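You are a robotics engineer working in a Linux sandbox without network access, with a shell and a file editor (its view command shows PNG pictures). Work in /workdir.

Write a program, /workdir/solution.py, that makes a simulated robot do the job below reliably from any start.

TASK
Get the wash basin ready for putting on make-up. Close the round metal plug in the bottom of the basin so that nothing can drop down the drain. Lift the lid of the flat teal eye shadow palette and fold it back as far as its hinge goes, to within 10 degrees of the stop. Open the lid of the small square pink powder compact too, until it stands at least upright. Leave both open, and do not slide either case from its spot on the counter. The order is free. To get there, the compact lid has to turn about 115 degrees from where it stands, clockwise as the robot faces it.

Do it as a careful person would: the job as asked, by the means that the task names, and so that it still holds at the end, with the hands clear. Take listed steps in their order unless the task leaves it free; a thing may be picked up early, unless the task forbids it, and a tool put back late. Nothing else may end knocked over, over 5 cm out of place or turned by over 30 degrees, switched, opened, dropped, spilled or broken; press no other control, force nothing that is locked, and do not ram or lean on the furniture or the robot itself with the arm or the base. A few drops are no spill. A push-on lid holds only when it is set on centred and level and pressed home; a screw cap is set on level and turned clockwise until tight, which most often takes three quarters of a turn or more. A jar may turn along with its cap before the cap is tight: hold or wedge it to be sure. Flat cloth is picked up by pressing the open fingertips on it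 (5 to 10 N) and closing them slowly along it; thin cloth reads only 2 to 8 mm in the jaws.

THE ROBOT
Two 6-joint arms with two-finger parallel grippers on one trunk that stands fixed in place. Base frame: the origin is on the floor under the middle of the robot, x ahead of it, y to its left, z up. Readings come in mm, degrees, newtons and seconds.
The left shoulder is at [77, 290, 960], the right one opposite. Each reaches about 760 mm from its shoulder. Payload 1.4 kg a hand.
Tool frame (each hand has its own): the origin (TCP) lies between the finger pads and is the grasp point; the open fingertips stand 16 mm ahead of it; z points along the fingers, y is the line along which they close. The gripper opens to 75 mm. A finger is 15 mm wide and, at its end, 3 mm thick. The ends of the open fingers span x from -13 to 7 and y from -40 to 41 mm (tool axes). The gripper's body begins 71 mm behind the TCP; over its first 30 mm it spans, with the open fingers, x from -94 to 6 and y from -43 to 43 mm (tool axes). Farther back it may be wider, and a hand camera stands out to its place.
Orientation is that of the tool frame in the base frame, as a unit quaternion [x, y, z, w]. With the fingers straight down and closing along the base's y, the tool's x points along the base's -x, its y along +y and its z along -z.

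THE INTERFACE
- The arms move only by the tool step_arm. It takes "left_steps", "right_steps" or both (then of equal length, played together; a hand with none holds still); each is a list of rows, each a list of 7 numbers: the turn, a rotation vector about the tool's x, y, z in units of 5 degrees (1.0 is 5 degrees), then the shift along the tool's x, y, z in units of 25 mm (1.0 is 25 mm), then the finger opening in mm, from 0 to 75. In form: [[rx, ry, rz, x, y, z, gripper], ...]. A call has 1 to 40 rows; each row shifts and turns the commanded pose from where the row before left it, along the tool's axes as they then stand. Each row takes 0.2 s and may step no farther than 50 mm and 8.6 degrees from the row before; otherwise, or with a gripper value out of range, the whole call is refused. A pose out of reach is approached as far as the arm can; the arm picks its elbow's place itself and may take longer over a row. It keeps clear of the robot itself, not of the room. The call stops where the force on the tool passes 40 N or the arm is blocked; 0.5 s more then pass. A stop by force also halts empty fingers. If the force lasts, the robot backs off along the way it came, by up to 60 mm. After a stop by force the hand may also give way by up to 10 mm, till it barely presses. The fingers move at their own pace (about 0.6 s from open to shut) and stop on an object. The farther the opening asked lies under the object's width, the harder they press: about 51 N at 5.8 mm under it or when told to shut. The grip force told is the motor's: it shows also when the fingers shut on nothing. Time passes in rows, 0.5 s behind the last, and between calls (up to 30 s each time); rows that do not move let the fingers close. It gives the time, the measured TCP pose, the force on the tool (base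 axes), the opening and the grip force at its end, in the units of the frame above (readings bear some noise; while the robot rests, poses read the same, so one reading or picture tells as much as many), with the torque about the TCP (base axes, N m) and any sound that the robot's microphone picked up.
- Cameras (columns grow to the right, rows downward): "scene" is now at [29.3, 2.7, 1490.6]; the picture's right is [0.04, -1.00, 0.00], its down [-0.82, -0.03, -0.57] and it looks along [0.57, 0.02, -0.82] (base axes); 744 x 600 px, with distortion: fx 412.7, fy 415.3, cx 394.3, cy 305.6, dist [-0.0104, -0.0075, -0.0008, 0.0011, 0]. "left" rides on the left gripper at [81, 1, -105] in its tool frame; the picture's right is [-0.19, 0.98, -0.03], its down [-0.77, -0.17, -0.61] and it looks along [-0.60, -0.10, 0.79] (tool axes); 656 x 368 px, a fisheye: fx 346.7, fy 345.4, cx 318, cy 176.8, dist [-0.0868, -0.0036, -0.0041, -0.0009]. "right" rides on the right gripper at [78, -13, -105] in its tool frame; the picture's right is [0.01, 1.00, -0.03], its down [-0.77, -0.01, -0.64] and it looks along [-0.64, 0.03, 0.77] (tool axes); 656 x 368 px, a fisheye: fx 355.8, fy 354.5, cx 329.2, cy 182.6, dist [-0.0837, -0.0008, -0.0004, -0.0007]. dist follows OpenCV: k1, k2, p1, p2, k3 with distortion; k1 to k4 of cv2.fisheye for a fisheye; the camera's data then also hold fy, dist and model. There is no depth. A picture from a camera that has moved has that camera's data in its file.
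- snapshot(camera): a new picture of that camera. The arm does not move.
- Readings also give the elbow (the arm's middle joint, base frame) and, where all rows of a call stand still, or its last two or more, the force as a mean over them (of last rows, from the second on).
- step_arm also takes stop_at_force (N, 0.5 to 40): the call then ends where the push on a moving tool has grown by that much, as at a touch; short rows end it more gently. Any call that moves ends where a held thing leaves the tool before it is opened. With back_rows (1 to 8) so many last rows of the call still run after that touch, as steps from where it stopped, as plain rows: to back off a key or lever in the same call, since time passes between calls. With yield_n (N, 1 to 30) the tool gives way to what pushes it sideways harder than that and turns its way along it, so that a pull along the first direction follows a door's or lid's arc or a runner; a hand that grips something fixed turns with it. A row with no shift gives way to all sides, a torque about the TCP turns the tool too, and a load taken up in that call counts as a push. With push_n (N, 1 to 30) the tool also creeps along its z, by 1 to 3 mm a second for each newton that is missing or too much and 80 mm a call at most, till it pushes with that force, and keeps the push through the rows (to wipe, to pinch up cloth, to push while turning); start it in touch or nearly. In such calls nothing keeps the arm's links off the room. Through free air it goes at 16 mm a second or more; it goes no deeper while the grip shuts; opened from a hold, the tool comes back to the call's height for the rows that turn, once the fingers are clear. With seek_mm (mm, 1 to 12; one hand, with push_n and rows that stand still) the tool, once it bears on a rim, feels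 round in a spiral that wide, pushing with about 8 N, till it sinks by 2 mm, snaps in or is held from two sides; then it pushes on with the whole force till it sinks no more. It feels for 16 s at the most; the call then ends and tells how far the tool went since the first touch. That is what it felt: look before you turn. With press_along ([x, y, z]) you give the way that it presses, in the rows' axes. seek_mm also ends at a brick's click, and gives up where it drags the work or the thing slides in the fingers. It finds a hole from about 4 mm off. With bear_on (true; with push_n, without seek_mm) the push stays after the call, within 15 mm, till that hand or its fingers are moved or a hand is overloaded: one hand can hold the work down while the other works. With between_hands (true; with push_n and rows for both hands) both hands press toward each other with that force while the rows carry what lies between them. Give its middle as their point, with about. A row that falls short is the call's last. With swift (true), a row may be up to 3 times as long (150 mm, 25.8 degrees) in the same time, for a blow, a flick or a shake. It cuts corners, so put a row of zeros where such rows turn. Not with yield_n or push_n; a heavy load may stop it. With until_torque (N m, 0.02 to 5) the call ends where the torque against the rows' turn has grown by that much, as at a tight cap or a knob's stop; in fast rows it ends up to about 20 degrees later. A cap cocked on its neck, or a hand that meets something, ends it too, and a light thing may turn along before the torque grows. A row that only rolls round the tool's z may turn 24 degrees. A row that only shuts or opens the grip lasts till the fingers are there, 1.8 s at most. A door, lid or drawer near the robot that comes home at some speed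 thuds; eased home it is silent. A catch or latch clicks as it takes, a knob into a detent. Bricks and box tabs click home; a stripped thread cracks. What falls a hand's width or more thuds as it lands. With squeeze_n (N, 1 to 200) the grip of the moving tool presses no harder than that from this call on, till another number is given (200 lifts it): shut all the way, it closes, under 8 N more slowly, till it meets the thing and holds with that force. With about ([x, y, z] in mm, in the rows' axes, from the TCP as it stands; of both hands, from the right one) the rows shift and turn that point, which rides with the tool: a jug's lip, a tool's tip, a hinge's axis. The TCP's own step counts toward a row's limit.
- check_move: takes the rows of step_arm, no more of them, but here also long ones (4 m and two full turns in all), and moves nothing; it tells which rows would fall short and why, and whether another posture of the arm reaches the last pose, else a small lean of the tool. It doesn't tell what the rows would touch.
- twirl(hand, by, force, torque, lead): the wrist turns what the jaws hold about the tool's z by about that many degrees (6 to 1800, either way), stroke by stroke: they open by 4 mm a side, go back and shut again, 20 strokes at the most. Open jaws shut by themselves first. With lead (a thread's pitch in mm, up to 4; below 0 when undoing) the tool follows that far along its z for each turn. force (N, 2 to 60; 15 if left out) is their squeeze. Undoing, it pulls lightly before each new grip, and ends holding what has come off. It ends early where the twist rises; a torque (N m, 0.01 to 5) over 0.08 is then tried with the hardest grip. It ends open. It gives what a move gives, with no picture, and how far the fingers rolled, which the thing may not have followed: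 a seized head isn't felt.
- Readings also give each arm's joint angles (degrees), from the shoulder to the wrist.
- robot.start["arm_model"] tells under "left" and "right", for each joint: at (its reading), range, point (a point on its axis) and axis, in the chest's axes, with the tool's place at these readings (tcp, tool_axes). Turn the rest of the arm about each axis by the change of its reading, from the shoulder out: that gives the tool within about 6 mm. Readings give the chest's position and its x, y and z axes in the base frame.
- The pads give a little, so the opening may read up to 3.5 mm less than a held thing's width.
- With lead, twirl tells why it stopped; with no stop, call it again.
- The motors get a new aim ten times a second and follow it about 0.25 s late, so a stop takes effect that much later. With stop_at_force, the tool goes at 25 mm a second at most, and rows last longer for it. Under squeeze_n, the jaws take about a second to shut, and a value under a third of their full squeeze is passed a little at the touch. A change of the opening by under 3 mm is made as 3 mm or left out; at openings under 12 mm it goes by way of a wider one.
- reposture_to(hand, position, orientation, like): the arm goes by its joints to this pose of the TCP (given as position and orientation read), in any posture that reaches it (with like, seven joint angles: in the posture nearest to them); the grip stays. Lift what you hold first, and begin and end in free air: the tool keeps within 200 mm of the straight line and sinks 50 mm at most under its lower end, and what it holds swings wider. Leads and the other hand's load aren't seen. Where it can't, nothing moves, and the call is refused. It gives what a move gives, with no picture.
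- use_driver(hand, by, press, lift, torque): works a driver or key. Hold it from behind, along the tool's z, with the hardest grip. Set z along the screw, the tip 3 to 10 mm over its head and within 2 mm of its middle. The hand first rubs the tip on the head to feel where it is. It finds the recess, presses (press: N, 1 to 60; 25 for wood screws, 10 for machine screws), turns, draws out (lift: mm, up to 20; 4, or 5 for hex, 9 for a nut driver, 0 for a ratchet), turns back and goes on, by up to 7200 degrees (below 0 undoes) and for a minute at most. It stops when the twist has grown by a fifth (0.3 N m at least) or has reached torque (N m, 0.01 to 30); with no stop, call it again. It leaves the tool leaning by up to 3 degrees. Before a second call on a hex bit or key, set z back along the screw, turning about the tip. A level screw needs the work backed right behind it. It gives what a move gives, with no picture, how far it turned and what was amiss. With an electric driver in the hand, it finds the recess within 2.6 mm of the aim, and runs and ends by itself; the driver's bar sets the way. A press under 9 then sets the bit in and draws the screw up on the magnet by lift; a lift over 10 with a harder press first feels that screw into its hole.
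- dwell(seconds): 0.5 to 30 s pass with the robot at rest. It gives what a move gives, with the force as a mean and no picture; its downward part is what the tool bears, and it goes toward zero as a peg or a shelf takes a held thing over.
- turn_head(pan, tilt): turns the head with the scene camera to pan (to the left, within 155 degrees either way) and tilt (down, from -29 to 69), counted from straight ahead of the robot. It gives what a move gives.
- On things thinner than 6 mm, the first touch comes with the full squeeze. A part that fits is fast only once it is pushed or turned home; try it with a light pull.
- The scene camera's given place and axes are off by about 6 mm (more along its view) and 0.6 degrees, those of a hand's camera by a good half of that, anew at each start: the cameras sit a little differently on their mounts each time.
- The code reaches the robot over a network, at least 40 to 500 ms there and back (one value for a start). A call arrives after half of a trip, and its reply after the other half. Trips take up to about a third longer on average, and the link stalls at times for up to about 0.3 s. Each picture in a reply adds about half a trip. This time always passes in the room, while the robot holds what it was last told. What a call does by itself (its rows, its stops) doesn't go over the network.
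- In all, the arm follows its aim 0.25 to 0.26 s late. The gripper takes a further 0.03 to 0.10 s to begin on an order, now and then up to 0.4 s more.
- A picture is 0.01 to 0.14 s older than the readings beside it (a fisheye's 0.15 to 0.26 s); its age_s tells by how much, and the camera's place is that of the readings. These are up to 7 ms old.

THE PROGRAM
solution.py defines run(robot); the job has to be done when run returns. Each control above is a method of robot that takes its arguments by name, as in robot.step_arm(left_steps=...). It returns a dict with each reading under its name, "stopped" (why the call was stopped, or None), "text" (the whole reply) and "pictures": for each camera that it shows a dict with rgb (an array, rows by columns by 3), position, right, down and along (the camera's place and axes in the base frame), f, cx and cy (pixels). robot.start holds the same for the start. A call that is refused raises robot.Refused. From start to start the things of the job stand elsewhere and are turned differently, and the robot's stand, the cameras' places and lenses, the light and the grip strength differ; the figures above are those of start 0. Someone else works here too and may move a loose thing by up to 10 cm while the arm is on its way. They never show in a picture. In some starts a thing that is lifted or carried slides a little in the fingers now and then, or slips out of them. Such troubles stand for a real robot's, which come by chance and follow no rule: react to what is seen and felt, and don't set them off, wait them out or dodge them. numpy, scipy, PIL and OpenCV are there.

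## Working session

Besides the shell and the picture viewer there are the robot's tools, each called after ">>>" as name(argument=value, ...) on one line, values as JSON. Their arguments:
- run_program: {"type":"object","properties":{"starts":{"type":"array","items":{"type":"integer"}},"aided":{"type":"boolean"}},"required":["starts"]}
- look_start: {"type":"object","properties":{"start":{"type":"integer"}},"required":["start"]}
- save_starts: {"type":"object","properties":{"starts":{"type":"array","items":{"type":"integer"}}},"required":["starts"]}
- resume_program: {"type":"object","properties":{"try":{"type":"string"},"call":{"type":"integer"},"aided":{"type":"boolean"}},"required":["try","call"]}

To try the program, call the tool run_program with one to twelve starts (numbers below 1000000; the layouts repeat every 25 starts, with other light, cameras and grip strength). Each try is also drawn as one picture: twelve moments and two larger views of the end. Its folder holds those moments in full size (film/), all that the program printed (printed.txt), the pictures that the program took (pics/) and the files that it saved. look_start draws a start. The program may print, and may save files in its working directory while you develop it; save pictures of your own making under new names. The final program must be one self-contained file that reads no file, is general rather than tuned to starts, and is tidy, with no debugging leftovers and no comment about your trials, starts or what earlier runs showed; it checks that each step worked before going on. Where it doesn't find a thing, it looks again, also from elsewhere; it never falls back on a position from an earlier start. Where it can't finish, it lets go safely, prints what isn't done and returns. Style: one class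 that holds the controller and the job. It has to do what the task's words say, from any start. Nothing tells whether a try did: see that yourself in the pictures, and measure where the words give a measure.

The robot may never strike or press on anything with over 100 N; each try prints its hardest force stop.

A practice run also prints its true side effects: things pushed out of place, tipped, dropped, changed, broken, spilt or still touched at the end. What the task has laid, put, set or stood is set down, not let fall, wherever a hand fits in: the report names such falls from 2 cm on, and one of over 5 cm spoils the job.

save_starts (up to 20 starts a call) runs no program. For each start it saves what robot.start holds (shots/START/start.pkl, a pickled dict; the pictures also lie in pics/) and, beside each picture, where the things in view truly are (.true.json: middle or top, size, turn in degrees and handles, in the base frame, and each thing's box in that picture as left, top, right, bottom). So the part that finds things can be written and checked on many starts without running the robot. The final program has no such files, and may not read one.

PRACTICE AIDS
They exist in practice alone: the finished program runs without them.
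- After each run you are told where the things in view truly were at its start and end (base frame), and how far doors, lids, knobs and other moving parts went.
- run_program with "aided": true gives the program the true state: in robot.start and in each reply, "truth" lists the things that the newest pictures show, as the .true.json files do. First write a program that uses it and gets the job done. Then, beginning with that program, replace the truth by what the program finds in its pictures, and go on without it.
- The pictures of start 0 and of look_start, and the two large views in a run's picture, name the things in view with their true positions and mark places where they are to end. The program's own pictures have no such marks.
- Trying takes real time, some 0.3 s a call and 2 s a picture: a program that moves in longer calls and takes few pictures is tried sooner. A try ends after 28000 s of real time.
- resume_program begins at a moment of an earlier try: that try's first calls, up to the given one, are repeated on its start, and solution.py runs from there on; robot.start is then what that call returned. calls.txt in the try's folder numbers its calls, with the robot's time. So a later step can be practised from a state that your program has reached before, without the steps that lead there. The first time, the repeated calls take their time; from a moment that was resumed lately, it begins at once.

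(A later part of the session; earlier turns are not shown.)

```bash
cd /workdir; cat src/b_view.py
```

```text
def project(view, points):
    """Pixels of points that are given in the camera's frame."""
    x, y, z = np.moveaxis(np.asarray(points, float), -1, 0)
    d = view.dist
    if view.fisheye:
        radius = np.hypot(x, y) + 1e-9
        angle = np.arctan2(radius, z)
        gain = angle * np.polyval([*d[::-1], 1], np.minimum(angle, 1.3) ** 2) / radius
        u, v = x * gain, y * gain
    else:
        a, b = x / z, y / z
        r2 = a * a + b * b
        gain = 1 + r2 * (d[0] + r2 * (d[1] + r2 * d[4]))
        u = a * gain + 2 * d[2] * a * b + d[3] * (r2 + 2 * a * a)
        v = b * gain + 2 * d[3] * a * b + d[2] * (r2 + 2 * b * b)
    return np.stack([u, v], -1) * view.matrix[[0, 1], [0, 1]] + view.matrix[:2, 2]


def rays(view, pixels):
    """Directions of pixels in the camera's frame."""
    undistort = cv2.fisheye.undistortPoints if view.fisheye else cv2.undistortPoints
    flat = undistort(np.asarray(pixels, float).reshape(-1, 1, 2), view.matrix, view.dist)[:, 0]
    return unit(np.c_[flat, np.ones(len(flat))])


def on_level(view, pixels, height, frame=np.eye(4)):
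    """Where the rays of pixels meet the plane z = height of a frame, in that frame."""
    camera = inverse(frame) @ view.camera
    directions = rays(view, pixels) @ camera[:3, :3].T
    return camera[:3, 3] + directions * ((height - camera[2, 3]) / directions[:, 2:])


def sample(image, pixels):
    pixels = np.asarray(pixels, np.float32)
    return cv2.remap(image, pixels[..., 0], pixels[..., 1], cv2.INTER_LINEAR, borderMode=cv2.BORDER_REPLICATE)


CASE_SIZE = {"palette": (130, 70), "compact": (60, 55)}
BASE_TOP, HINGE_HEIGHT, LID_TOP, TAB_LENGTH = 11, 11.7, 19, 4
USUAL_COUNTER_HEIGHT, PLUG_DEPTH = 800, 113


def tint(view, kind):
    """How teal or how pink each pixel is, whatever its brightness."""
    r, g, b = np.moveaxis(np.log(cv2.GaussianBlur(view.rgb, (0, 0), 0.7) + 12), -1, 0)
    return 1.5 * r + 0.7 * b - 2.2 * g if kind == "compact" else 0.85 * g + 0.15 * b - r


def rounded_box(width, depth, bottom, top, radius=2.5):
    angles = np.radians([0, 30, 60, 90])
    ball = np.array([[np.cos(e) * np.cos(a), np.cos(e) * np.sin(a), np.sin(e)] for e in angles[:3] for a in angles] + [Z])
    corner = np.array([width, depth, top - bottom]) / 2 + radius * (ball - 1)
    return np.vstack([corner * signs for signs in product((-1, 1), repeat=3)]) + Z * (top + bottom) / 2


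def hinge(case):
    return np.array([0, -CASE_SIZE[case.kind][1] / 2, HINGE_HEIGHT]) * case.scale


def lid_swing(case, angle):
    """The lid's motion from shut, in the case's frame."""
    return turn(X, angle, hinge(case))


def case_pixels(view, case, points):
    """Pixels of points of the unscaled, shut case; those above the base ride on the lid."""
    scaled = points * case.scale
    placed = np.where(points[..., 2:] > BASE_TOP + 0.1, apply(lid_swing(case, case.lid), scaled), scaled)
    return project(view, apply(inverse(view.camera) @ case.frame, placed))


def outline(view, case, count=120):
    """Points of the case on its outline in a view, with their pixels and outward normals."""
    spans = [(0, BASE_TOP), (HINGE_HEIGHT, LID_TOP)] if case.lid else [(0, LID_TOP)]
    parts = []
    for span in spans:
        box = rounded_box(*CASE_SIZE[case.kind], *span)
        placed = apply(lid_swing(case, case.lid * (span[0] > 0)), box * case.scale)
        seen = apply(inverse(view.camera) @ case.frame, placed)
        seen = seen @ axes(seen.mean(0), X)
        flat = (1000 * seen[:, :2] / seen[:, 2:]).astype(np.float32)
        ring = cv2.convexHull(flat, returnPoints=False)[:, 0]
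        ring = np.r_[ring, ring[0]]
        length = np.r_[0, np.cumsum(np.linalg.norm(np.diff(flat[ring], axis=0), axis=1))]
        stations = np.linspace(0, length[-1], count, endpoint=False)
        k = np.searchsorted(length, stations, "right") - 1
        edge = box[ring[k + 1]] - box[ring[k]]
        points = box[ring[k]] + edge * ((stations - length[k]) / np.diff(length)[k])[:, None]
        pixels = case_pixels(view, case, points)
        normals = unit(case_pixels(view, case, points + 1e-3 * edge) - pixels) @ [[0, -1], [1, 0]]
        parts.append((points, pixels, normals * np.sign(((pixels - pixels.mean(0)) * normals).sum())))
    if len(parts) == 2:
        shapes = [part[1].astype(np.float32) for part in parts[::-1]]
        free = [np.array([cv2.pointPolygonTest(shape, tuple(p), True) < -2 for p in part[1].tolist()])
                for part, shape in zip(parts, shapes)]
        parts = [[item[keep] for item in part] for part, keep in zip(parts, free)]
    return [np.vstack(items) for items in zip(*parts)]


def case_mask(view, kind, centre, radius):
    """The case-coloured patch near a pixel, and the tint that parts it from its ground."""
    shade = tint(view, kind)
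    smooth = cv2.GaussianBlur(shade, (0, 0), 2.5 if view.fisheye else 1.2)
    rows, columns = np.indices(shade.shape)
    near = np.hypot(columns - centre[0], rows - centre[1]) < radius
    if near.sum() < 500:
        return None, 0
    ground, peak = np.percentile(smooth, 50), smooth[near].max()
    if peak - ground < 0.2:
        return None, 0
    _, labels = cv2.connectedComponents((smooth > ground + min(0.55 * (peak - ground), 0.4)).astype(np.uint8))
    mask = labels == 1 + np.argmax(np.bincount(labels[near])[1:])
    return mask, ground + min(0.6 * (np.median(shade[mask]) - ground), 0.36)


def find_edges(view, shade, level, pixels, normals, reach):
    """How far along each normal the case's colour ends, and which of these edges can be trusted."""
    steps = np.arange(-reach - 4, reach + 4.1, 0.5)
    probes = pixels[:, None] + normals[:, None] * steps[:, None]
    profile = sample(shade, probes)
    gathered = np.cumsum(np.clip((profile - level) / 0.1, -0.5, 1), 1)
    best = np.argmax(gathered - np.minimum.accumulate(gathered, 1), 1)
    valid = (best >= 8) & (best < len(steps) - 9)
    window = np.clip(best, 8, len(steps) - 10)[:, None] + np.arange(-6, 10)
    tints = np.take_along_axis(profile, window, 1)
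    colours = np.take_along_axis(sample(view.rgb, probes), window[..., None], 1)
    inner, outer = tints[:, :3].mean(1), tints[:, -3:].mean(1)
    paint, ground = colours[:, 1:5].mean(1), unit(colours[:, -3:].mean(1) + 0.1)
    own = paint - ground * (paint * ground).sum(1)[:, None]
    share = np.clip((colours[:, 3:-3] * own[:, None]).sum(-1) / ((own ** 2).sum(1)[:, None] + 0.1), 0, 1)
    offsets = steps[window[:, 3]] + 0.5 * share.sum(1)
    found = pixels + normals * offsets[:, None]
    valid &= (inner - outer > 0.15) & (found > 4).all(1) & (found < np.array(shade.shape[::-1]) - 5).all(1)
    dark = colours[:, -3:].max((1, 2)) < 0.55 * colours[:, :3].max((1, 2))
    return offsets, valid & ~(dark & (reach > 5))


def fit_case(view, case, doubt=(12, 4), reaches=(30, 16, 8, 5, 3)):
    """The case moved until its outline matches the view; support is the share that then does."""
    centre = apply(case.frame, Z * BASE_TOP)
    pixels = outline(view, case)[1]
    mask, level = case_mask(view, case.kind, pixels.mean(0), np.ptp(pixels, axis=0).max() / 2 + reaches[0])
    shade = tint(view, case.kind)
    lid_doubt = 2 * doubt[-1] * bool(case.lid)
    spread = np.r_[np.repeat(doubt, 6 // len(doubt)), lid_doubt]

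    def moved(x):
        return changed(case, frame=nudge(x * spread, centre) @ case.frame, lid=case.lid + x[6] * lid_doubt)

    x, misses = np.zeros(7), np.array([np.inf])
    for reach in reaches if mask is not None else ():
        points, pixels, normals = outline(view, moved(x))
        offsets, valid = find_edges(view, shade, level, pixels, normals, reach)
        points, normals, found = points[valid], normals[valid], (pixels + normals * offsets[:, None])[valid]

        def gaps(x):
            return ((case_pixels(view, moved(x), points) - found) * normals).sum(1)

        def cost(x):
            scaled = gaps(x) / max(0.7, reach / 8)
            return np.r_[np.sign(scaled) * np.sqrt(np.log1p(scaled ** 2)), x]

        x = least_squares(cost, x, max_nfev=25, xtol=1e-4, ftol=1e-4).x
        shown = ((pixels > 4) & (pixels < np.array(shade.shape[::-1]) - 5)).all(1).sum()
        misses = np.r_[np.abs(gaps(x)), np.full(max(0, max(shown, len(pixels) // 2) - len(points)), np.inf)]
    return changed(moved(x), support=np.mean(misses < 1.5), miss=np.minimum(misses, 2).mean())


def changed(thing, **news):
    return SimpleNamespace(**{**vars(thing), **news})


def pixels_of(view, points):
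    return project(view, apply(inverse(view.camera), points))


def plan_view(view, image, centre, half, step):
    """An image redrawn as seen from above on the level of a point, and the place of each pixel."""
    span = np.arange(-half, half + step / 2, step)
    places = np.stack(np.meshgrid(span, span, [0.0]), -1)[:, :, 0] + centre
    return sample(image, pixels_of(view, places)), places


def spot_case(view, kind, level):
    """Finds a shut case in the head's view on a counter of about this height, or None."""
    width, depth = CASE_SIZE[kind]
    shade, places = plan_view(view, tint(view, kind), [560, 200, level + BASE_TOP], 630, 3)
    pixels = pixels_of(view, places)
    shown = (pixels > 0).all(-1) & (pixels < view.rgb.shape[1::-1]).all(-1) & (np.abs(places[..., 0] - 560) < 320)
    core = cv2.erode(cv2.GaussianBlur(shade, (0, 0), 2.5), np.ones((7, 7)))
    around = cv2.resize(cv2.medianBlur(cv2.resize(shade, None, fx=0.1, fy=0.1, interpolation=cv2.INTER_AREA), 5), shade.shape[::-1])
    lift = np.where(shown, core - around, 0)
    if lift.max() < 0.2:
        return None
    near = np.linalg.norm(places - places.reshape(-1, 3)[lift.argmax()], axis=-1) < width
    centre = places[near & (lift > lift.max() / 2)].mean(0) - BASE_TOP * Z
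    fits = [fit_case(view, SimpleNamespace(kind=kind, scale=1.0, lid=0, frame=pose(centre, spin(2, yaw))),
                     (40, 40, 40, 0.01, 0.01, 25), reaches=(12, 5, 3, 2)) for yaw in np.radians(range(0, 180, 30))]
    best = max(fits, key=lambda fit: fit.support - 0.2 * fit.miss)
    return rescaled(view, best, (view.camera[2, 3] - level) / (view.camera[2, 3] - best.frame[2, 3])) if best.support > 0.8 else None


def rescaled(view, case, scale):
    """The case of another size that looks the same in this view."""
    eye = view.camera[:3, 3]
    return changed(case, scale=scale, frame=pose(eye + (case.frame[:3, 3] - eye) * scale / case.scale, case.frame[:3, :3]))


def tab_evidence(view, case):
    """How much the middle of the front, left, back and right edge stands out as gold."""
    r, g, b = np.moveaxis(np.log(cv2.GaussianBlur(view.rgb, (0, 0), 0.6) + 12), -1, 0)
    gold, scores = (r + g) / 2 - b, []
    for quarter in range(4):
        edge = CASE_SIZE[case.kind][1 - quarter % 2] / 2
        grid = np.stack(np.meshgrid(np.arange(-20, 20.1), edge + np.arange(-1, 7.1, 0.5), [16.0]), -1)[:, :, 0]
        patch = cv2.blur(sample(gold, case_pixels(view, case, grid @ spin(2, quarter * np.pi / 2).T)), (1, 3))
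        middle = np.minimum(patch[:, 14:20].mean(1), patch[:, 21:27].mean(1))
        scores.append(max(0, (middle - np.maximum(patch[:, 2:10].mean(1), patch[:, 31:39].mean(1))).max()))
    return np.array(scores) * ([1, 1, 1, 1] if case.kind == "compact" else [1, 0, 1, 0])


def spot_plug(view, guess, reach):
    """The middle of the grey disc in the bowl near a guessed place, and how clearly it shows."""
    logs, places = plan_view(view, np.log(view.rgb + 12), guess, reach + 44, 1.5)
    r, g, b = np.moveaxis(logs - np.median(logs, (0, 1)), -1, 0)
    grey = np.clip(b - (r + g) / 2 - 2 * np.maximum(0, np.abs(r - g) - 0.15), -0.05, 0.3)
    radius = 1.5 * np.hypot(*np.mgrid[-29:30, -29:30])
    sector = np.floor(np.arctan2(*np.mgrid[-29:30, -29:30]) / np.pi * 4) % 8

    def mean(where):
        return cv2.filter2D(grey, -1, np.float32(where / where.sum()))

    steps = np.sort([mean((radius > 10) & (radius < 24) & (sector == k)) - mean((radius > 28) & (radius < 42) & (sector == k))
                     for k in range(8)], axis=0)
    score = np.where(np.linalg.norm(places - guess, axis=-1) < reach, steps[:5].mean(0), 0)
    return places.reshape(-1, 3)[score.argmax()], score.max()


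def edge_heading(view, centre):
    """The direction, up to quarter turns, of the level edges round a point, in radians."""
    light, places = plan_view(view, np.log(view.rgb.mean(-1) + 12), centre, 380, 2.5)
    light = cv2.GaussianBlur(light, (0, 0), 1.2)
    slope = cv2.Scharr(light, -1, 1, 0) + 1j * cv2.Scharr(light, -1, 0, 1)
    keep = (places[..., 0] > 290) & (np.linalg.norm(places - centre, axis=-1) < 380) & (np.abs(slope) > 0.5)
    slope, flat = slope[keep], (places[keep] - centre) @ [1, 1j, 0]
    headings, scores = np.radians(np.arange(0, 180, 0.5)), []
    for heading in headings:
        along = np.abs(np.sin(np.angle(slope) - heading)) < 0.12
        lines = np.bincount(((flat[along] * np.exp(-1j * heading)).real / 5 + 80).astype(int))
        scores.append((lines ** 2.0).sum())
    return headings[np.argmax(np.sqrt(scores[:180]) + np.sqrt(scores[180:]))]


def fingertip_pixel(light, guess):
    """The topmost point of the dark finger near a pixel."""
    zoom, corner = 4, guess - 22
    grid = np.stack(np.meshgrid(np.arange(44 * zoom), np.arange(56 * zoom)), -1) / zoom + corner
    patch = sample(cv2.GaussianBlur(light, (0, 0), 0.6), grid)
    dark, bright = np.percentile(patch, 4), np.median(patch[:25 * zoom])
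    for _ in range(2):
        _, labels, stats, _ = cv2.connectedComponentsWithStats((patch <= (dark + bright) / 2).astype(np.uint8))
        finger = labels == 1 + np.argmax(stats[1:, cv2.CC_STAT_AREA])
        top = np.argmax(finger.sum(1) >= 2 * zoom)
        column = np.average(np.arange(44 * zoom), weights=finger[top:top + 3 * zoom].sum(0) + 1e-9)
        bright = np.median(patch[max(0, top - 5 * zoom):max(1, top - 2 * zoom), max(0, int(column) - 4 * zoom):int(column) + 4 * zoom])
        bright = max(bright, dark + 1)
    return corner + np.array([column, top]) / zoom


def fit_mount(view, light, mount):
    """The camera's pose on the hand, corrected by where the open fingertips show."""
    tips = np.array([[5.5, -39.6, 16], [5.5, 39.6, 16]])
    seen = np.array([fingertip_pixel(light, guess) for guess in project(view, apply(inverse(mount), tips))])

    def moved(x):
        return nudge(x * np.repeat([2.5, 0.3], 3), mount[:3, 3]) @ mount

    def cost(x):
        return np.r_[(project(view, apply(inverse(moved(x)), tips)) - seen).ravel() / 0.4, x]

    return moved(least_squares(cost, np.zeros(6)).x)


def astride(point, lean, side, up=1, across=Y):
    """Tool pose with the jaws across a level axis and the deepest corner of the fingertips at a point's height."""
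    along = np.cross(across, Z)
    rotation = axes(np.sin(np.radians(lean)) * along - up * np.cos(np.radians(lean)) * Z, side * along)
    return pose(point - rotation @ TIP + up * 5.5 * abs(rotation[2, 0]) * Z, rotation)
```

```bash
cd /workdir; cat src/b_ways.py src/c_robot.py
```

```text
AJAR, STOP, TIPPED = 60, 115, 4


def case_spheres(case):
    """Spheres (x, y, z, radius) that cover a case."""
    width, depth = CASE_SIZE[case.kind]
    base = np.array(list(product(np.linspace(12 - width / 2, width / 2 - 12, 4), (12 - depth / 2, depth / 2 - 12), [10]))) * case.scale
    return np.c_[apply(case.frame, np.vstack([base, apply(lid_swing(case, case.lid), base)])), np.full(16, 18)]


def finger_gap(first, second):
    """Distance between the fingers of two tool poses, as seen along the case's depth."""
    shapes = [apply(tool, FINGER_SHAPE)[:, [0, 2]] for tool in (first, second)]
    normals = unit(np.vstack([np.roll(shape, 1, 0) - shape for shape in shapes])) @ [[0, 1], [-1, 0]]
    a, b = (shape @ normals.T for shape in shapes)
    return np.maximum(a.min(0) - b.max(0), b.min(0) - a.max(0)).max()


def edge_grip(case, x, lean, side, depth, up=1, roll=0, across=Y):
    """A pinch on two opposite edges of the shut case, from above (up = 1) or from below.

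    With a roll above 0 the rear finger reaches deeper; depth is that of the other one. Where the
    jaws barely fit, the way brings the deeper finger to its edge first.
    """
    length = CASE_SIZE[case.kind] @ across[:2]
    span = length + TAB_LENGTH * (up > 0 and abs(x) < 5) * across[1]
    spare, along, lead = 75 - span * case.scale, np.cross(across, Z), -1 if roll < 0 else 1
    full = depth + span * np.sin(np.radians(abs(roll)))

    def stage(sunk, gap, tilt):
        tip = x * along - lead * (length * case.scale / 2 + gap) * across + (LID_TOP * case.scale * (up > 0) - up * sunk) * Z
        return turn(along, up * tilt, tip) @ astride(tip + 37.5 * lead * across, lean, side, up, across)

    way = [stage(-14, spare / 2, roll), stage(full, spare / 2, roll)]
    if spare < 12:
        way[:1] = [stage(-10, 5, 10 * lead), stage(6, 4, 10 * lead), stage(6, -1.5, 10 * lead), stage(full - depth + 7, -1.5, roll)]
    return SimpleNamespace(way=way, frame=way[-1], normal=up * Z, rise=25, span=span, opening=75, up=up, depth=depth,
                           cost=0.1 * abs(lean) + 0.15 * abs(x))


def face_grip(case, x, lean, side, lid):
    """A pinch on both faces of the lid when it stands at this angle."""
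    front = CASE_SIZE[case.kind][1] * case.scale / 2
    edge = lid_swing(case, lid) @ pose([x, front, (HINGE_HEIGHT + LID_TOP) * case.scale / 2], spin(0, -np.pi / 2))
    way = [edge @ astride(-0.7 * front * Z, lean, side) @ pose(back * unit(EYE - TIP)) for back in (25, 0)]
    return SimpleNamespace(way=way, frame=way[-1], normal=edge[:3, 2], rise=-10, span=LID_TOP - HINGE_HEIGHT, opening=40,
                           place=(x, lean, side), cost=0.1 * abs(lean) + 0.3 * abs(x))


def stand_off(case, grip):
    """The pose before a grip's way in from which the camera sees the whole case, the fingers well clear of it."""
    start = grip.way[0]
    shifts = np.array(list(product(range(-60, 161, 10), [0], range(-160, 1, 10))), float)
    shifts = shifts[shifts @ start[:3, :3].T @ grip.normal >= grip.rise]
    points = apply(inverse(start), case_spheres(changed(case, frame=np.eye(4)))[:, :3]) - shifts[:, None]
    bearings = np.degrees(np.arctan2(EYE[0] - points[..., 0], points[..., 2] - EYE[2]))
    hidden = np.maximum(0, np.abs(bearings - 38) - 18).mean(1)
    near = np.maximum(0, 65 - np.linalg.norm((points - TIP)[..., ::2], axis=-1).min(1))
    return start @ pose(shifts[np.argmin(40 * hidden + 10 * near + np.linalg.norm(shifts, axis=1))])

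class Basin:
    """The controller and the job."""

    def __init__(self, robot):
        self.robot = robot
        self.state = dict(robot.start)
        self.aim = {hand: self.tool(hand) for hand in HANDS}
        self.opening = {hand: 75.0 for hand in HANDS}
        self.way = {hand: np.zeros(6) for hand in HANDS}
        self.mount = {}
        self.held = {}
        self.brightest = {hand: self.view(hand).rgb.max(-1) for hand in HANDS}
        self.seen = self.room = None
        self.bottle_front = 20

    # ---- readings

    def tool(self, hand):
        return pose(self.state[hand + "_position"], Rotation.from_quat(self.state[hand + "_orientation"]).as_matrix())

    def joints(self, hand):
        read = np.delete(self.state[hand + "_joint angles"], 2)
        return read + np.clip(np.nan_to_num(joints_for(hand, self.tool(hand)) - read), -0.3, 0.3) / 3

    def width(self, hand):
        return self.state[hand + "_gripper_width"]

    def lag(self, hand):
        """How far each joint stays behind its aim."""
        return joints_for(hand, self.aim[hand]) - self.joints(hand)

    def force(self, hand, point=TIP):
        """The force that the hand exerts at a tool point, from the give of its joints."""
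        weight = 1 / np.array([0.4, 1, 0.5, 0.06, 0.06, 0.06])
        torque = np.radians(self.lag(hand)) * JOINT_STIFFNESS
        lever = jacobian(hand, self.joints(hand), point)[:3].T / 1000
        return np.linalg.lstsq(lever * weight[:, None], torque * weight, rcond=None)[0]

    def look(self, name):
        self.state.update(self.robot.snapshot(camera=name))
        view = self.seen = self.view(name)
        if name in HANDS and self.width(name) > 74.3:
            self.brightest[name] = np.maximum(self.brightest[name], view.rgb.max(-1))
        return view

    def view(self, name):
        shot = self.state["pictures"][name]
        u, _, v = np.linalg.svd(np.column_stack([shot["right"], shot["down"], shot["along"]]))
        camera = self.tool(name) @ self.mount[name] if name in self.mount else pose(shot["position"], u @ v)
        return SimpleNamespace(name=name, rgb=np.asarray(shot["rgb"], np.float32), camera=camera,
                               dist=np.array(shot["dist"], float), fisheye=shot["model"] == "fisheye",
                               matrix=np.array([[shot["f"], 0, shot["cx"]], [0, shot["fy"], shot["cy"]], [0, 0, 1]]))

    # ---- motion

    def follow(self, paths, **options):
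        """Plays a list of poses for each hand named. Returns why it stopped early, or None."""
        count = max(len(path) for path in paths.values())
        for first in range(0, count, 40):
            steps, aims = {}, {}
            for hand, path in paths.items():
                aims[hand], steps[hand + "_steps"] = self.aim[hand], []
                for index in range(first, min(count, first + 40)):
                    target = path[min(index, len(path) - 1)]
                    change = inverse(aims[hand]) @ target
                    steps[hand + "_steps"].append(np.r_[twist(change) / 5, change[:3, 3] / 25, self.opening[hand]].tolist())
                    turned = np.nan_to_num(joints_for(hand, target) - joints_for(hand, aims[hand]))
                    aims[hand], self.way[hand] = target, np.clip(self.way[hand] + turned / JOINT_PLAY, -1, 1)
            self.state.update(self.robot.step_arm(**steps, **options))
            self.aim.update(aims)
            reason = self.state["stopped"] or ("out of reach" if "out of reach" in self.state["text"] else None)
            if reason:
                self.aim.update({hand: self.tool(hand) for hand in paths})
                return reason
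        return None

    def line(self, hand, *targets, mm=25, degrees=6):
        """Poses on straight lines from the hand's aim through the targets."""
        start, path = self.aim[hand], []
        for target in targets:
            shift, spun = target[:3, 3] - start[:3, 3], twist(target @ inverse(start))
            count = int(max(np.linalg.norm(shift) / mm, np.linalg.norm(spun) / degrees)) + 1
            path += [nudge(np.r_[shift, spun] * step / count, start[:3, 3]) @ start for step in range(1, count + 1)]
            start = target
        return path

    def sweep(self, hand, *postures):
        """Poses that take the joints evenly from the hand's aim through the postures."""
        start, path = joints_for(hand, self.aim[hand]), []
        for posture in postures:
            count = int(np.abs(posture - start).max() / 5) + 1
            path += [chain(hand, q)[0] for q in np.linspace(start, posture, count + 1)[1:]]
            start = posture
        return self.line(hand, *path, mm=48, degrees=8.4)

    def move(self, hand, *targets, mm=25, degrees=6, **options):
        return self.follow({hand: self.line(hand, *targets, mm=mm, degrees=degrees)}, **options)

    def grip(self, hand, opening, **options):
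        self.opening[hand] = float(opening)
        self.follow({hand: [self.aim[hand]] * 2}, **options)
        return self.width(hand)

    def settle(self, hand, target, point=TIP, tries=4, within=1.5, mm=8):
        """Brings a tool point to its place in the target pose, leaving the last millimetres to the light joints."""
        goal = apply(target, point)
        for _ in range(tries):
            q, here = self.joints(hand), apply(self.tool(hand), point)
            change = joints_for(hand, target) - q
            if np.isnan(change).any():
                raise RuntimeError("a pose is out of reach")
            coarse = np.linalg.norm(goal - here) > 5
            change *= np.abs(change) > ([0.35, 0.5, 0, 0, 0, 0.4] if coarse else [0.5, 1.2, 2, 1.5, 0, 0.6])
            rest = goal - here - apply(chain(hand, q + change)[0], point) + apply(chain(hand, q)[0], point)
            light = np.radians(jacobian(hand, q + change, point)[:3]) * [0, 0, 1, 1, 1, 0]
            change += light.T @ np.linalg.solve(light @ light.T + 0.3 * np.eye(3), rest - 0.3 * (not coarse) * (goal - here))
            lead = self.lag(hand) + JOINT_PLAY * (np.sign(change) - self.way[hand]) * (np.abs(change) > 0.5)
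            lead = np.clip(lead, -MOST_LEAD, MOST_LEAD)
            count = int(max(np.linalg.norm(goal - here) / mm, np.abs(change).max() / 4)) + 1
            postures = [q + lead + change * min(1, step / count) for step in range(1, count + 2)]
            eased = postures[-1] - JOINT_PLAY * np.eye(6)[1] * (np.sign(change[1]) or self.way[hand][1])
            path = [chain(hand, posture)[0] for posture in postures + [eased, eased]]
            if self.move(hand, *path, mm=45) or "leant" in self.state["text"]:
                raise RuntimeError(f"the {hand} arm is in something's way")
            if np.linalg.norm(apply(self.tool(hand), point) - goal) < within:
                return

    @staticmethod
    def loaded(hand, tool, force, point=TIP, torque=ORIGIN):
        """The aim at which the hand, staying in this pose, exerts a force at a tool point."""
        q = joints_for(hand, tool)
        effort = jacobian(hand, q, point).T @ np.r_[force / 1000, torque]
        return chain(hand, q + np.degrees(effort / JOINT_STIFFNESS))[0]

    # ---- planning

    @staticmethod
    def spheres(hand, posture):
        """Centres and radii of spheres that cover the arm down to the gripper's body."""
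        tool, points, directions = chain(hand, posture)
        motor = apply(pose(points[4], axes(-MIRROR[hand] * directions[4], directions[3])), list(product((-17, 17), (-17, 17), [81])))
        centres = np.vstack([apply(tool, HAND_SPHERES[:, :3]), motor, np.linspace(points[2], points[3], 5)])
        return centres, np.r_[HAND_SPHERES[:, 3], [16] * 4, 50, [42] * 4]

    def room_gap(self, points):
        """Distance of points from the robot's table, the walls and the fittings behind the bowl."""
        p = apply(inverse(self.room), points)
        taps = from_box(p, [60, -115, 0], [220, 60, 95])
        shelf = from_box(p, [135, -270, 215], [220, -85, 440])
        bottle = from_box(p, [self.bottle_front, -250, 0], [220, -155, 185])
        switches = from_box(p, [-290, 315, 360], [-190, 340, 440])
        table = from_box(points, [-200, -520, 880], [200, 520, 922])
        return np.min([340 - p[:, 1], 205 - p[:, 0], taps, shelf, bottle, switches, table], axis=0)

    def clearance(self, hand, posture):
        """The arm's distance from the room; the counter, whose height is seen best, counts as 15 mm lower."""
        centres, radii = self.spheres(hand, posture)
        counter = from_box(apply(inverse(self.room), centres), [-230, -285, -800], [220, 340, 0]) + 15
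        return (np.minimum(self.room_gap(centres), counter) - radii).min()

    @staticmethod
    def slack(posture):
        """Degrees left to the nearest joint limit or to the stretched elbow."""
        if np.isnan(posture).any():
            return -90
        return min((posture - JOINT_RANGE[:, 0]).min(), (JOINT_RANGE[:, 1] - posture).min(), posture[2] - 18)

    def viewpoints(self, hand, target, distance=230):
        """Postures from which the hand's camera sees a point, the best first."""
        found = []
        for azimuth, elevation, roll, more in product(range(0, 360, 20), (40, 50, 60, 70), (-60, -30, 0, 30, 60), (0, 60)):
            sight = spin(2, np.radians(azimuth)) @ spin(1, np.radians(elevation)) @ X
            rotation = axes(sight, -Z) @ spin(2, np.radians(roll)) @ spin(1, np.radians(45))
            posture = joints_for(hand, pose(target - (distance + more) * sight - rotation @ EYE, rotation))
            if self.slack(posture) > 6 and self.clearance(hand, posture) > 35:
                found.append((0.15 * abs(roll) + 0.15 * more + 0.05 * abs(posture[5]) - elevation, posture))
        return [posture for _, posture in sorted(found, key=lambda item: item[0])]

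    def sighting(self, hand, near, target, steep=30):
        """The posture nearest to a given one from which the hand's camera looks down on a point."""
        chance = np.random.default_rng(0)
        for posture in near + chance.normal(size=(20000, 6)) * np.linspace(5, 90, 20000)[:, None] * [0.3, 0.5, 0.7, 1, 0.8, 0.8]:
            if self.slack(posture) > 6:
                tool = chain(hand, posture)[0]
                sight = target - apply(tool, EYE)
                x, y, z = spin(1, np.radians(38)) @ tool[:3, :3].T @ sight
                if 150 < z < 290 and abs(x) < 0.2 * z and abs(y) < 0.4 * z and -unit(sight)[2] > np.sin(np.radians(steep)):
                    if self.clearance(hand, posture) > 30 and self.tip_clearance(hand, posture) > 35:
                        return posture
        raise RuntimeError(f"the {hand} camera finds no place to look from")

    def tip_clearance(self, hand, posture):
        centres, radii = self.tip_spheres(hand, posture)
        return (np.minimum(self.room_gap(centres), centres[:, 2] - self.room[2, 3]) - radii).min()

    def tip_spheres(self, hand, posture):
        """Centres and radii of spheres that cover the fingers and what they hold."""
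        balls = np.vstack([FINGER_SPHERES] + ([case_spheres(self.held[hand])] if hand in self.held else []))
        return apply(chain(hand, posture)[0], balls[:, :3]), balls[:, 3]

    def travel(self, hand, goal):
        """Takes the arm to a posture, by a detour where the room or the other arm is in the way."""
        def parts(side, posture):
            return [np.concatenate(both) for both in zip(self.spheres(side, posture), self.tip_spheres(side, posture))]

        def gap(posture):
            centres, radii = self.tip_spheres(hand, posture)
            free = (np.minimum(self.room_gap(centres), centres[:, 2] - self.room[2, 3] - 70) - radii).min()
            return self.clearance(hand, posture), free, sphere_gap(parts(hand, posture), other)

        def risk(route):
            gaps = np.array([gap(q) for a, b in zip(route, route[1:]) for q in np.linspace(a, b, 10)])
            gone = np.cumsum(np.repeat(np.abs(np.diff(route, axis=0)).max(1), 10) / 9 * (np.arange(len(gaps)) % 10 > 0))[:, None]
            wanted = np.minimum(np.minimum(gaps[0] + 0.5 * gone, gaps[-1] + 0.5 * (gone[-1] - gone)), 40)
            return (wanted - gaps).max()

        start, other = self.joints(hand), parts(OTHER[hand], self.joints(OTHER[hand]))
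        chance, best, least = np.random.default_rng(0), np.linspace(start, goal, 4), np.inf
        for attempt in range(250):
            route = best.copy()
            if attempt:
                route[1:3] += chance.uniform() * (chance.normal(0, 14, (2, 6)) + chance.uniform(0, 0.4) * (PARKED - best[1:3]))
                route[1:3] = np.clip(route[1:3], JOINT_RANGE[:, 0] + [8, 8, 25, 8, 8, 8], JOINT_RANGE[:, 1] - 8)
            cost = risk(route)
            if cost < least - 1:
                best, least = route, cost
            if least < 4:
                break
        reason = self.follow({hand: self.sweep(hand, *best[1:])})
        if reason:
            raise RuntimeError(f"the {hand} arm was stopped on its way: {reason}")

    def park(self, *hands):
        self.follow({hand: self.sweep(hand, PARKED) for hand in hands})
```

```bash
cd /workdir; cat src/d_job.py src/e_case.py; cat dev/j2.py; cat src/dbg.py
```

```text
    # ---- finding things

    def spot(self, kind):
        """Finds a shut case with the head's camera, turning the head and the arms aside if need be."""
        for attempt, pan in enumerate((None, 15, 45, -15)):
            if pan is not None:
                self.state.update(self.robot.turn_head(pan=pan, tilt=52))
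            if attempt > 1:
                self.follow({hand: self.sweep(hand, PARKED - [0, 0, 8 * attempt, 0, 0, 0]) for hand in HANDS})
            view = self.look("scene")
            case = spot_case(view, kind, USUAL_COUNTER_HEIGHT)
            if case is not None:
                return changed(case, tab=tab_evidence(view, case))
        raise RuntimeError(f"the {kind} is nowhere to be seen")

    def survey(self):
        """Sets the room's frame: over the plug on the counter's level, x toward the taps."""
        self.park(*HANDS)
        palette, compact = (self.spot(kind).frame[:3, 3] for kind in CASE_SIZE)
        view = self.seen
        plug, clearness = spot_plug(view, (palette + compact) / 2 - PLUG_DEPTH * Z, 230)
        if clearness < 0.025:
            raise RuntimeError("the plug is nowhere to be seen")
        heading = edge_heading(view, plug + PLUG_DEPTH * Z)
        turns = [spin(2, heading + quarter * np.pi / 2) for quarter in range(4)]
        self.room = pose(plug + PLUG_DEPTH * Z, max(turns, key=lambda r: r[:, 1] @ (palette - compact)))
        self.bottle_front = max(20, apply(inverse(self.room), compact)[0] + 55)

    def calibrate(self, hand):
        self.mount.pop(hand, None)
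        view = self.look(hand)
        self.mount[hand] = fit_mount(view, self.brightest[hand], inverse(self.tool(hand)) @ view.camera)

    def track(self, hand, case, doubt=(4, 1.5), least=0.3):
        """The case as a new picture from the hand shows it, in the frame of that arm's readings."""
        view = self.look(hand)
        fit = fit_case(view, case, doubt, reaches=(12, 6, 4, 3))
        if fit.support < 0.8:
            shifts = [ORIGIN] + [side * doubt[0] * view.camera[:3, axis] for axis in (0, 1) for side in (-1.5, 1.5)]
            others = [fit_case(view, changed(case, frame=pose(shift) @ case.frame), doubt) for shift in shifts]
            fit = min([fit] + others, key=lambda other: other.miss + 0.05 * (other is not fit))
        if fit.support < least:
            raise RuntimeError(f"the {hand} camera has lost the {case.kind}")
        return fit

    def inspect(self, kind):
        """Finds a case and, from close by, the side that bears its tab."""
        case = self.spot(kind)
        centre = apply(case.frame, LID_TOP * Z)
        hand = min(HANDS, key=lambda h: np.linalg.norm(centre - shoulder(h)))
        postures, tab = self.viewpoints(hand, centre), case.tab
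        for _ in range(4):
            if not postures:
                break
            self.travel(hand, postures[0])
            self.calibrate(hand)
            close = self.track(hand, case, (12, 3), least=0.6)
            tab = tab + tab_evidence(self.seen, close)
            if np.diff(np.sort(tab))[-1] > 0.12:
                break
            eyes = [apply(chain(hand, q)[0], EYE) for q in postures]
            postures = [q for q, eye in zip(postures, eyes) if np.linalg.norm(eye - eyes[0]) > 50]
        return changed(case, frame=case.frame @ turn(Z, 90 * np.argmax(tab)))


    # ---- gripping a case

    @staticmethod
    def lifting_grips(case):
        if case.kind == "compact":
            choices = [(0, 0, X), (0, 0, Y)]
        else:
            end = CASE_SIZE[case.kind][0] * case.scale / 2 - 10
            choices = product([side * x for x in (22, 36, end) for side in (-1, 1)], (-8, -4, 0, 4, 8), [Y])
        grips = []
        for (x, roll, across), lean, side, deepest in product(choices, range(-60, 61, 4), (1, -1), (17, 11)):
            depth = deepest - 1.1 * abs(roll)
            if depth > 6:
                grip = edge_grip(case, x, lean, side, depth, roll=roll, across=across)
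                tab = apply(inverse(grip.frame), [[-7.5, 0, 17], [7.5, 0, 17]])[:, [0, 2]].tolist()
                if not x or max(cv2.pointPolygonTest(np.float32(FINGER_SHAPE[:, [0, 2]]), p, True) for p in tab) < -4:
                    grips.append(changed(grip, cost=grip.cost + 0.5 * abs(roll) + 17 - depth))
        return grips

    @staticmethod
    def setting_grips(case):
        end = CASE_SIZE[case.kind][0] * case.scale / 2 - 12
        places = (0,) if case.kind == "compact" else (0, -end / 2, end / 2, -end, end)
        return [face_grip(case, x, lean, side, STOP + TIPPED) for x, lean, side in product(places, range(-70, 71, 5), (1, -1))]

    def best_grip(self, frame, grips, hands=HANDS):
        """The hand and the grip that suit a case in this pose best."""
        best = SimpleNamespace(score=-np.inf)
        for grip, hand in product(sorted(grips, key=lambda grip: grip.cost), hands):
            posture = joints_for(hand, frame @ grip.frame)
            slack = self.slack(posture)
            score = min(slack, 25) - 2 * max(0, 14 - slack) - grip.cost
            if slack > 3 and score > best.score:
                gap = self.clearance(hand, posture)
                score -= max(0, 35 - gap) + 5 * max(0, 19 - gap)
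                if gap > 0 and score > best.score and all(self.slack(joints_for(hand, frame @ tool)) > 2 for tool in grip.way):
                    best = changed(grip, hand=hand, score=score)
        if best.score == -np.inf:
            raise RuntimeError("no grip is within reach")
        return best

    def take(self, case, grip):
        """Follows a grip's way in, steering by the hand's camera, and pinches the case."""
        hand = grip.hand
        self.opening[hand] = 75.0
        start = stand_off(case, grip)
        self.travel(hand, joints_for(hand, case.frame @ start))
        self.calibrate(hand)
        case = self.track(hand, case, (15, 4))
        self.opening[hand] = grip.opening
        self.settle(hand, case.frame @ (0.35 * start + 0.65 * grip.way[0]), tries=1, mm=15)
        for tool in grip.way:
            case = self.track(hand, case)
            self.settle(hand, case.frame @ tool, tries=3, mm=4)
        case = self.track(hand, case)
        expected = grip.span * case.scale
        width = self.grip(hand, max(0, expected - 9), squeeze_n=20) + 0.4
        if abs(width - expected) > 4.5:
            raise RuntimeError(f"the {hand} hand has missed the {case.kind}")
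        if not self.held:
            case = rescaled(self.seen, case, width / grip.span)
        self.grip(hand, 0, squeeze_n=200)
        case = self.track(hand, case)
        self.held[hand] = changed(case, frame=inverse(self.tool(hand)) @ case.frame, grip=grip)

    def carried(self, hand):
        return changed(self.held[hand], frame=self.tool(hand) @ self.held[hand].frame)

    def way_out(self, hand, case):
        return unit(case.frame[:3, :3] @ case.grip.normal + self.tool(hand)[:3, :3] @ unit(EYE - TIP))

    def release(self, hand):
        case = self.carried(hand)
        self.grip(hand, case.grip.opening)
        del self.held[hand]
        self.move(hand, pose(70 * self.way_out(hand, case)) @ self.aim[hand], mm=10)

    def set_down(self, hand, home):
        """Stands the open case on its spot, hinge side first."""
        held = self.held[hand]
        tool = home @ turn(X, TIPPED, hinge(held) * Y) @ inverse(held.frame)
        self.travel(hand, joints_for(hand, pose(40 * Z) @ tool @ pose(30 * unit(EYE - TIP))))
        frame = inverse(self.tool(hand)) @ self.track(hand, self.carried(hand), least=0).frame
        tool = home @ turn(X, TIPPED, hinge(held) * Y) @ inverse(frame)
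        self.settle(hand, pose(12 * Z) @ tool, frame[:3, 3])
        self.settle(hand, pose(-6 * Z) @ tool, frame[:3, 3], tries=1, mm=2)
        self.track(hand, self.carried(hand), least=0)
        self.release(hand)

    # ---- working with both hands

    def meeting(self, holder, grips, swing):
        """A posture in which the holder offers the case, and the other hand's grip on it."""
        hand, held, now, found = OTHER[holder], self.held[holder], self.joints(holder), []
        for rotation in Rotation.random(600, 1).as_matrix():
            for y, z in product((-80, 0, 80), (1000, 1100)):
                frame = pose([370, y, z], rotation)
                offer = joints_for(holder, frame @ inverse(held.frame))
                ease = min(self.slack(offer), 35)
                for grip in grips if ease > 15 else ():
                    posture = joints_for(hand, frame @ grip.frame)
                    effort = 0.04 * (np.abs(offer - now).sum() + np.abs(posture - self.joints(hand)).sum())
                    if self.slack(posture) > 15:
                        found.append((ease + min(self.slack(posture), 45) - grip.cost - effort, frame, offer, grip))
        for _, frame, offer, grip in sorted(found, key=lambda item: -item[0]):
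            away = pose(35 * grip.normal) @ grip.frame @ pose(35 * unit(EYE - TIP))
            tools = (grip.frame, stand_off(held, grip), lid_swing(held, swing / 2) @ grip.frame, lid_swing(held, swing / 2) @ away)
            opened = joints_for(holder, frame @ lid_swing(held, -swing / 2) @ inverse(held.frame))
            pairs = [{holder: q, hand: joints_for(hand, frame @ tool)} for q, tool in zip((offer, offer, opened, opened), tools)]
            if all(self.slack(q) > 12 and self.clearance(side, q) > 40 for pair in pairs for side, q in pair.items()) and all(
                    sphere_gap(*(self.spheres(*item) for item in pair.items())) > 20 for pair in pairs):
                return offer, changed(grip, hand=hand)
        raise RuntimeError("the hands find no place to meet")

    def join(self, holder, grips, swing=0):
        """The free hand takes one of these grips on the case that the holder has."""
        offer, grip = self.meeting(holder, grips, swing)
        self.travel(grip.hand, PARKED)
        self.travel(holder, offer)
        self.take(self.carried(holder), grip)

    def unfold(self, upper, degrees):
        """Turns the lid, which the upper hand holds, and the base apart."""
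        paths = {}
        for hand in HANDS:
            held, end = self.held[hand], degrees / 2 if hand == upper else -degrees / 2
            paths[hand] = [self.aim[hand] @ held.frame @ lid_swing(held, angle) @ inverse(held.frame) for angle in np.linspace(0, end, 20)]
        if self.follow(paths):
            raise RuntimeError("the hands were stopped while turning the lid")
        top, swing = self.held[upper], lid_swing(self.held[upper], degrees)
        top.frame, top.grip = top.frame @ inverse(swing), changed(top.grip, normal=swing[:3, :3] @ top.grip.normal)
        for held in self.held.values():
            held.lid += degrees
KIND='palette'
def job(b):
  st=globals().get('FROM','')
  if not st:
    b.survey();print(inverse(b.true_room())@b.room[:,3])
    case=b.inspect(KIND);g=b.best_grip(case.frame,b.lifting_grips(case));h=b.h=g.hand;print(apply(g.frame,TIP),g.frame[:3,2]*100,g.score)
    s=b.s=b.best_grip(case.frame,b.setting_grips(case),[h]);print(s.place,s.score);b.scene=case
    b.travel(h,b.sighting(h,joints_for(h,case.frame@s.frame),case.frame[:3,3]));b.home=b.track(h,case,(15,4));b.eye=changed(b.seen,rgb=None)
    b.take(case,g)
    b.move(h,pose(40*Z-30*b.aim[h][:3,2])@b.aim[h],mm=10);b.track(h,b.carried(h));b.mark('up');st='up'
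  h=b.h;o=OTHER[h]
  if st=='up':
    c=b.held[h];W=CASE_SIZE[KIND][0]
    G=[edge_grip(c,x,lean,side,7.5,-1,3) for x in (0,-10,10,-20,20) for lean in(-20,0,20) for side in(1,-1)]
    G=sorted([g for g in G if finger_gap(g.frame,inverse(c.frame))>7],key=lambda g:g.cost)[:6]
    b.join(h,G);b.look('scene');b.release(h);b.mark('base');st='base'
  if st=='base':
    c=b.held[o]
    G=[edge_grip(c,x,lean,side,6.5,1,3) for x in ((-22,22) if KIND=='palette' else [0]) for lean in(-20,0,20) for side in(1,-1)]
    G=sorted([g for g in G if finger_gap(g.frame,inverse(c.frame))>5],key=lambda g:g.cost)[:6]
    b.join(o,G,AJAR);b.mark('both');st='both'
  if st=='both':
    b.unfold(h,AJAR);c=b.carried(h);b.release(h);b.track(h,c,(6,4),0);b.held[o].lid=b.track(o,b.carried(o),(3,4),0).lid;b.mark('ajar');st='ajar'
  if st=='ajar':
    c=b.held[o];b.join(o,[face_grip(c,*b.s.place,c.lid)],STOP-c.lid);b.mark('face');st='face'
  if st=='face':
    b.unfold(h,STOP+2-b.held[h].lid);b.track(h,b.carried(h),least=0);print(b.lag(h),b.lag(o));b.release(o);b.travel(o,PARKED);b.mark('open');st='open'
  if st=='open':
    home=rescaled(b.eye,b.home,b.held[h].scale);b.set_down(h,home.frame);b.track(h,changed(home,lid=STOP),(6,3),0);b.travel(h,PARKED)
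    f=b.track('scene',changed(rescaled(b.look('scene'),b.scene,home.scale),lid=STOP),(10,3),0);b.mark('down')

import pickle,time,traceback
np.set_printoptions(precision=1,suppress=True,linewidth=200)
class Spy:
    def __init__(s,r): s.r=r;s.start=r.start;s.Refused=r.Refused;s.n=0;s.truth={};s.note(r.start)
    def note(s,res):
        for t in res.get('truth',[]) or []:
            n=t['name']
            if n=='compact lid': n='plid' if np.linalg.norm(np.subtract(t['handles'][0],t['pivot']))>65 else 'clid'
            s.truth[n]=dict(t,n=s.n)
    def __getattr__(s,k):
        def f(**a):
            res=getattr(s.r,k)(**a);s.n+=1;s.note(res)
            for l in res['text'].split('\n'):
                if k!='snapshot' and l.strip() and not l.startswith(('left_','right_','time_s','chest','head','stops so')) and 'allow a turn' not in l: print(s.n,'TEXT',l[:150])
            return res
        return f
class Dev(Basin):
    LOG=[];VIEWS=[];MARKS={}
    def follow(s,paths,**k):
        r=Basin.follow(s,paths,**k)
        for h in paths: s.LOG.append(dict(n=s.robot.n,t=s.state['time_s'],h=h,aim=s.aim[h],tool=s.tool(h),q=s.joints(h),lag=s.lag(h),g=s.width(h),stop=r))
        return r
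    def look(s,name):
        v=Basin.look(s,name)
        s.VIEWS.append(dict(v.__dict__,rgb=v.rgb.astype(np.uint8),n=s.robot.n,truth=dict(s.robot.truth),tools={h:s.tool(h) for h in HANDS},widths={h:s.width(h) for h in HANDS}))
        return v
    def track(s,h,case,*a,**k):
        try: f=Basin.track(s,h,case,*a,**k)
        finally: s.VIEWS[-1]['guess']=vars(case)
        s.VIEWS[-1]['fit']=vars(f);T=inverse(f.frame)@(s.tool(h) if h in HANDS else case.frame@pose(-TIP));y=T[:3,1]*np.sign(T[np.argmax(np.abs(T[:3,1])),1]);t=s.robot.truth.get(f.kind[0]+'lid',{})
        print(s.robot.n,h[0],f'sup {f.support:.2f} k{f.scale:.3f} L{f.lid:.0f}',apply(T,TIP),'y',np.degrees(y).round().astype(int),h in HANDS and s.width(h),t.get('now'))
        return f
    def mark(s,tag,**extra):
        print('MARK',tag,s.robot.n,s.state['time_s'])
        s.MARKS[tag]=(s.state['time_s'],pickle.dumps(dict({k:v for k,v in s.__dict__.items() if k not in('robot','state','seen')},**extra)))
    def true_room(s):
        T=s.robot.truth;o=np.array(T['basin stopper']['centre'],float);v=np.array(T['tip-out tray']['axis'],float);v=unit(v*np.sign(v[1]))
        return pose(o+97*Z,np.column_stack([np.cross(v,Z),v,Z]))
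    def tell(s,*names):
        print('     true',*[' '.join(f'{k} {t[k]}' for k in('centre','now','yaw','tilt') if k in t)+' |' for t in(s.robot.truth.get(n,{}) for n in names)])
def run(robot):
    b=Dev(Spy(robot))
    if 'RESUME' in globals(): b.__dict__.update(pickle.loads(RESUME))
    try: job(b)
    except Exception: print(traceback.format_exc()[-900:])
    pickle.dump(dict(log=b.LOG,marks=b.MARKS),open('log.pkl','wb'));pickle.dump(b.VIEWS,open('views.pkl','wb'));print(' '*3000)
```

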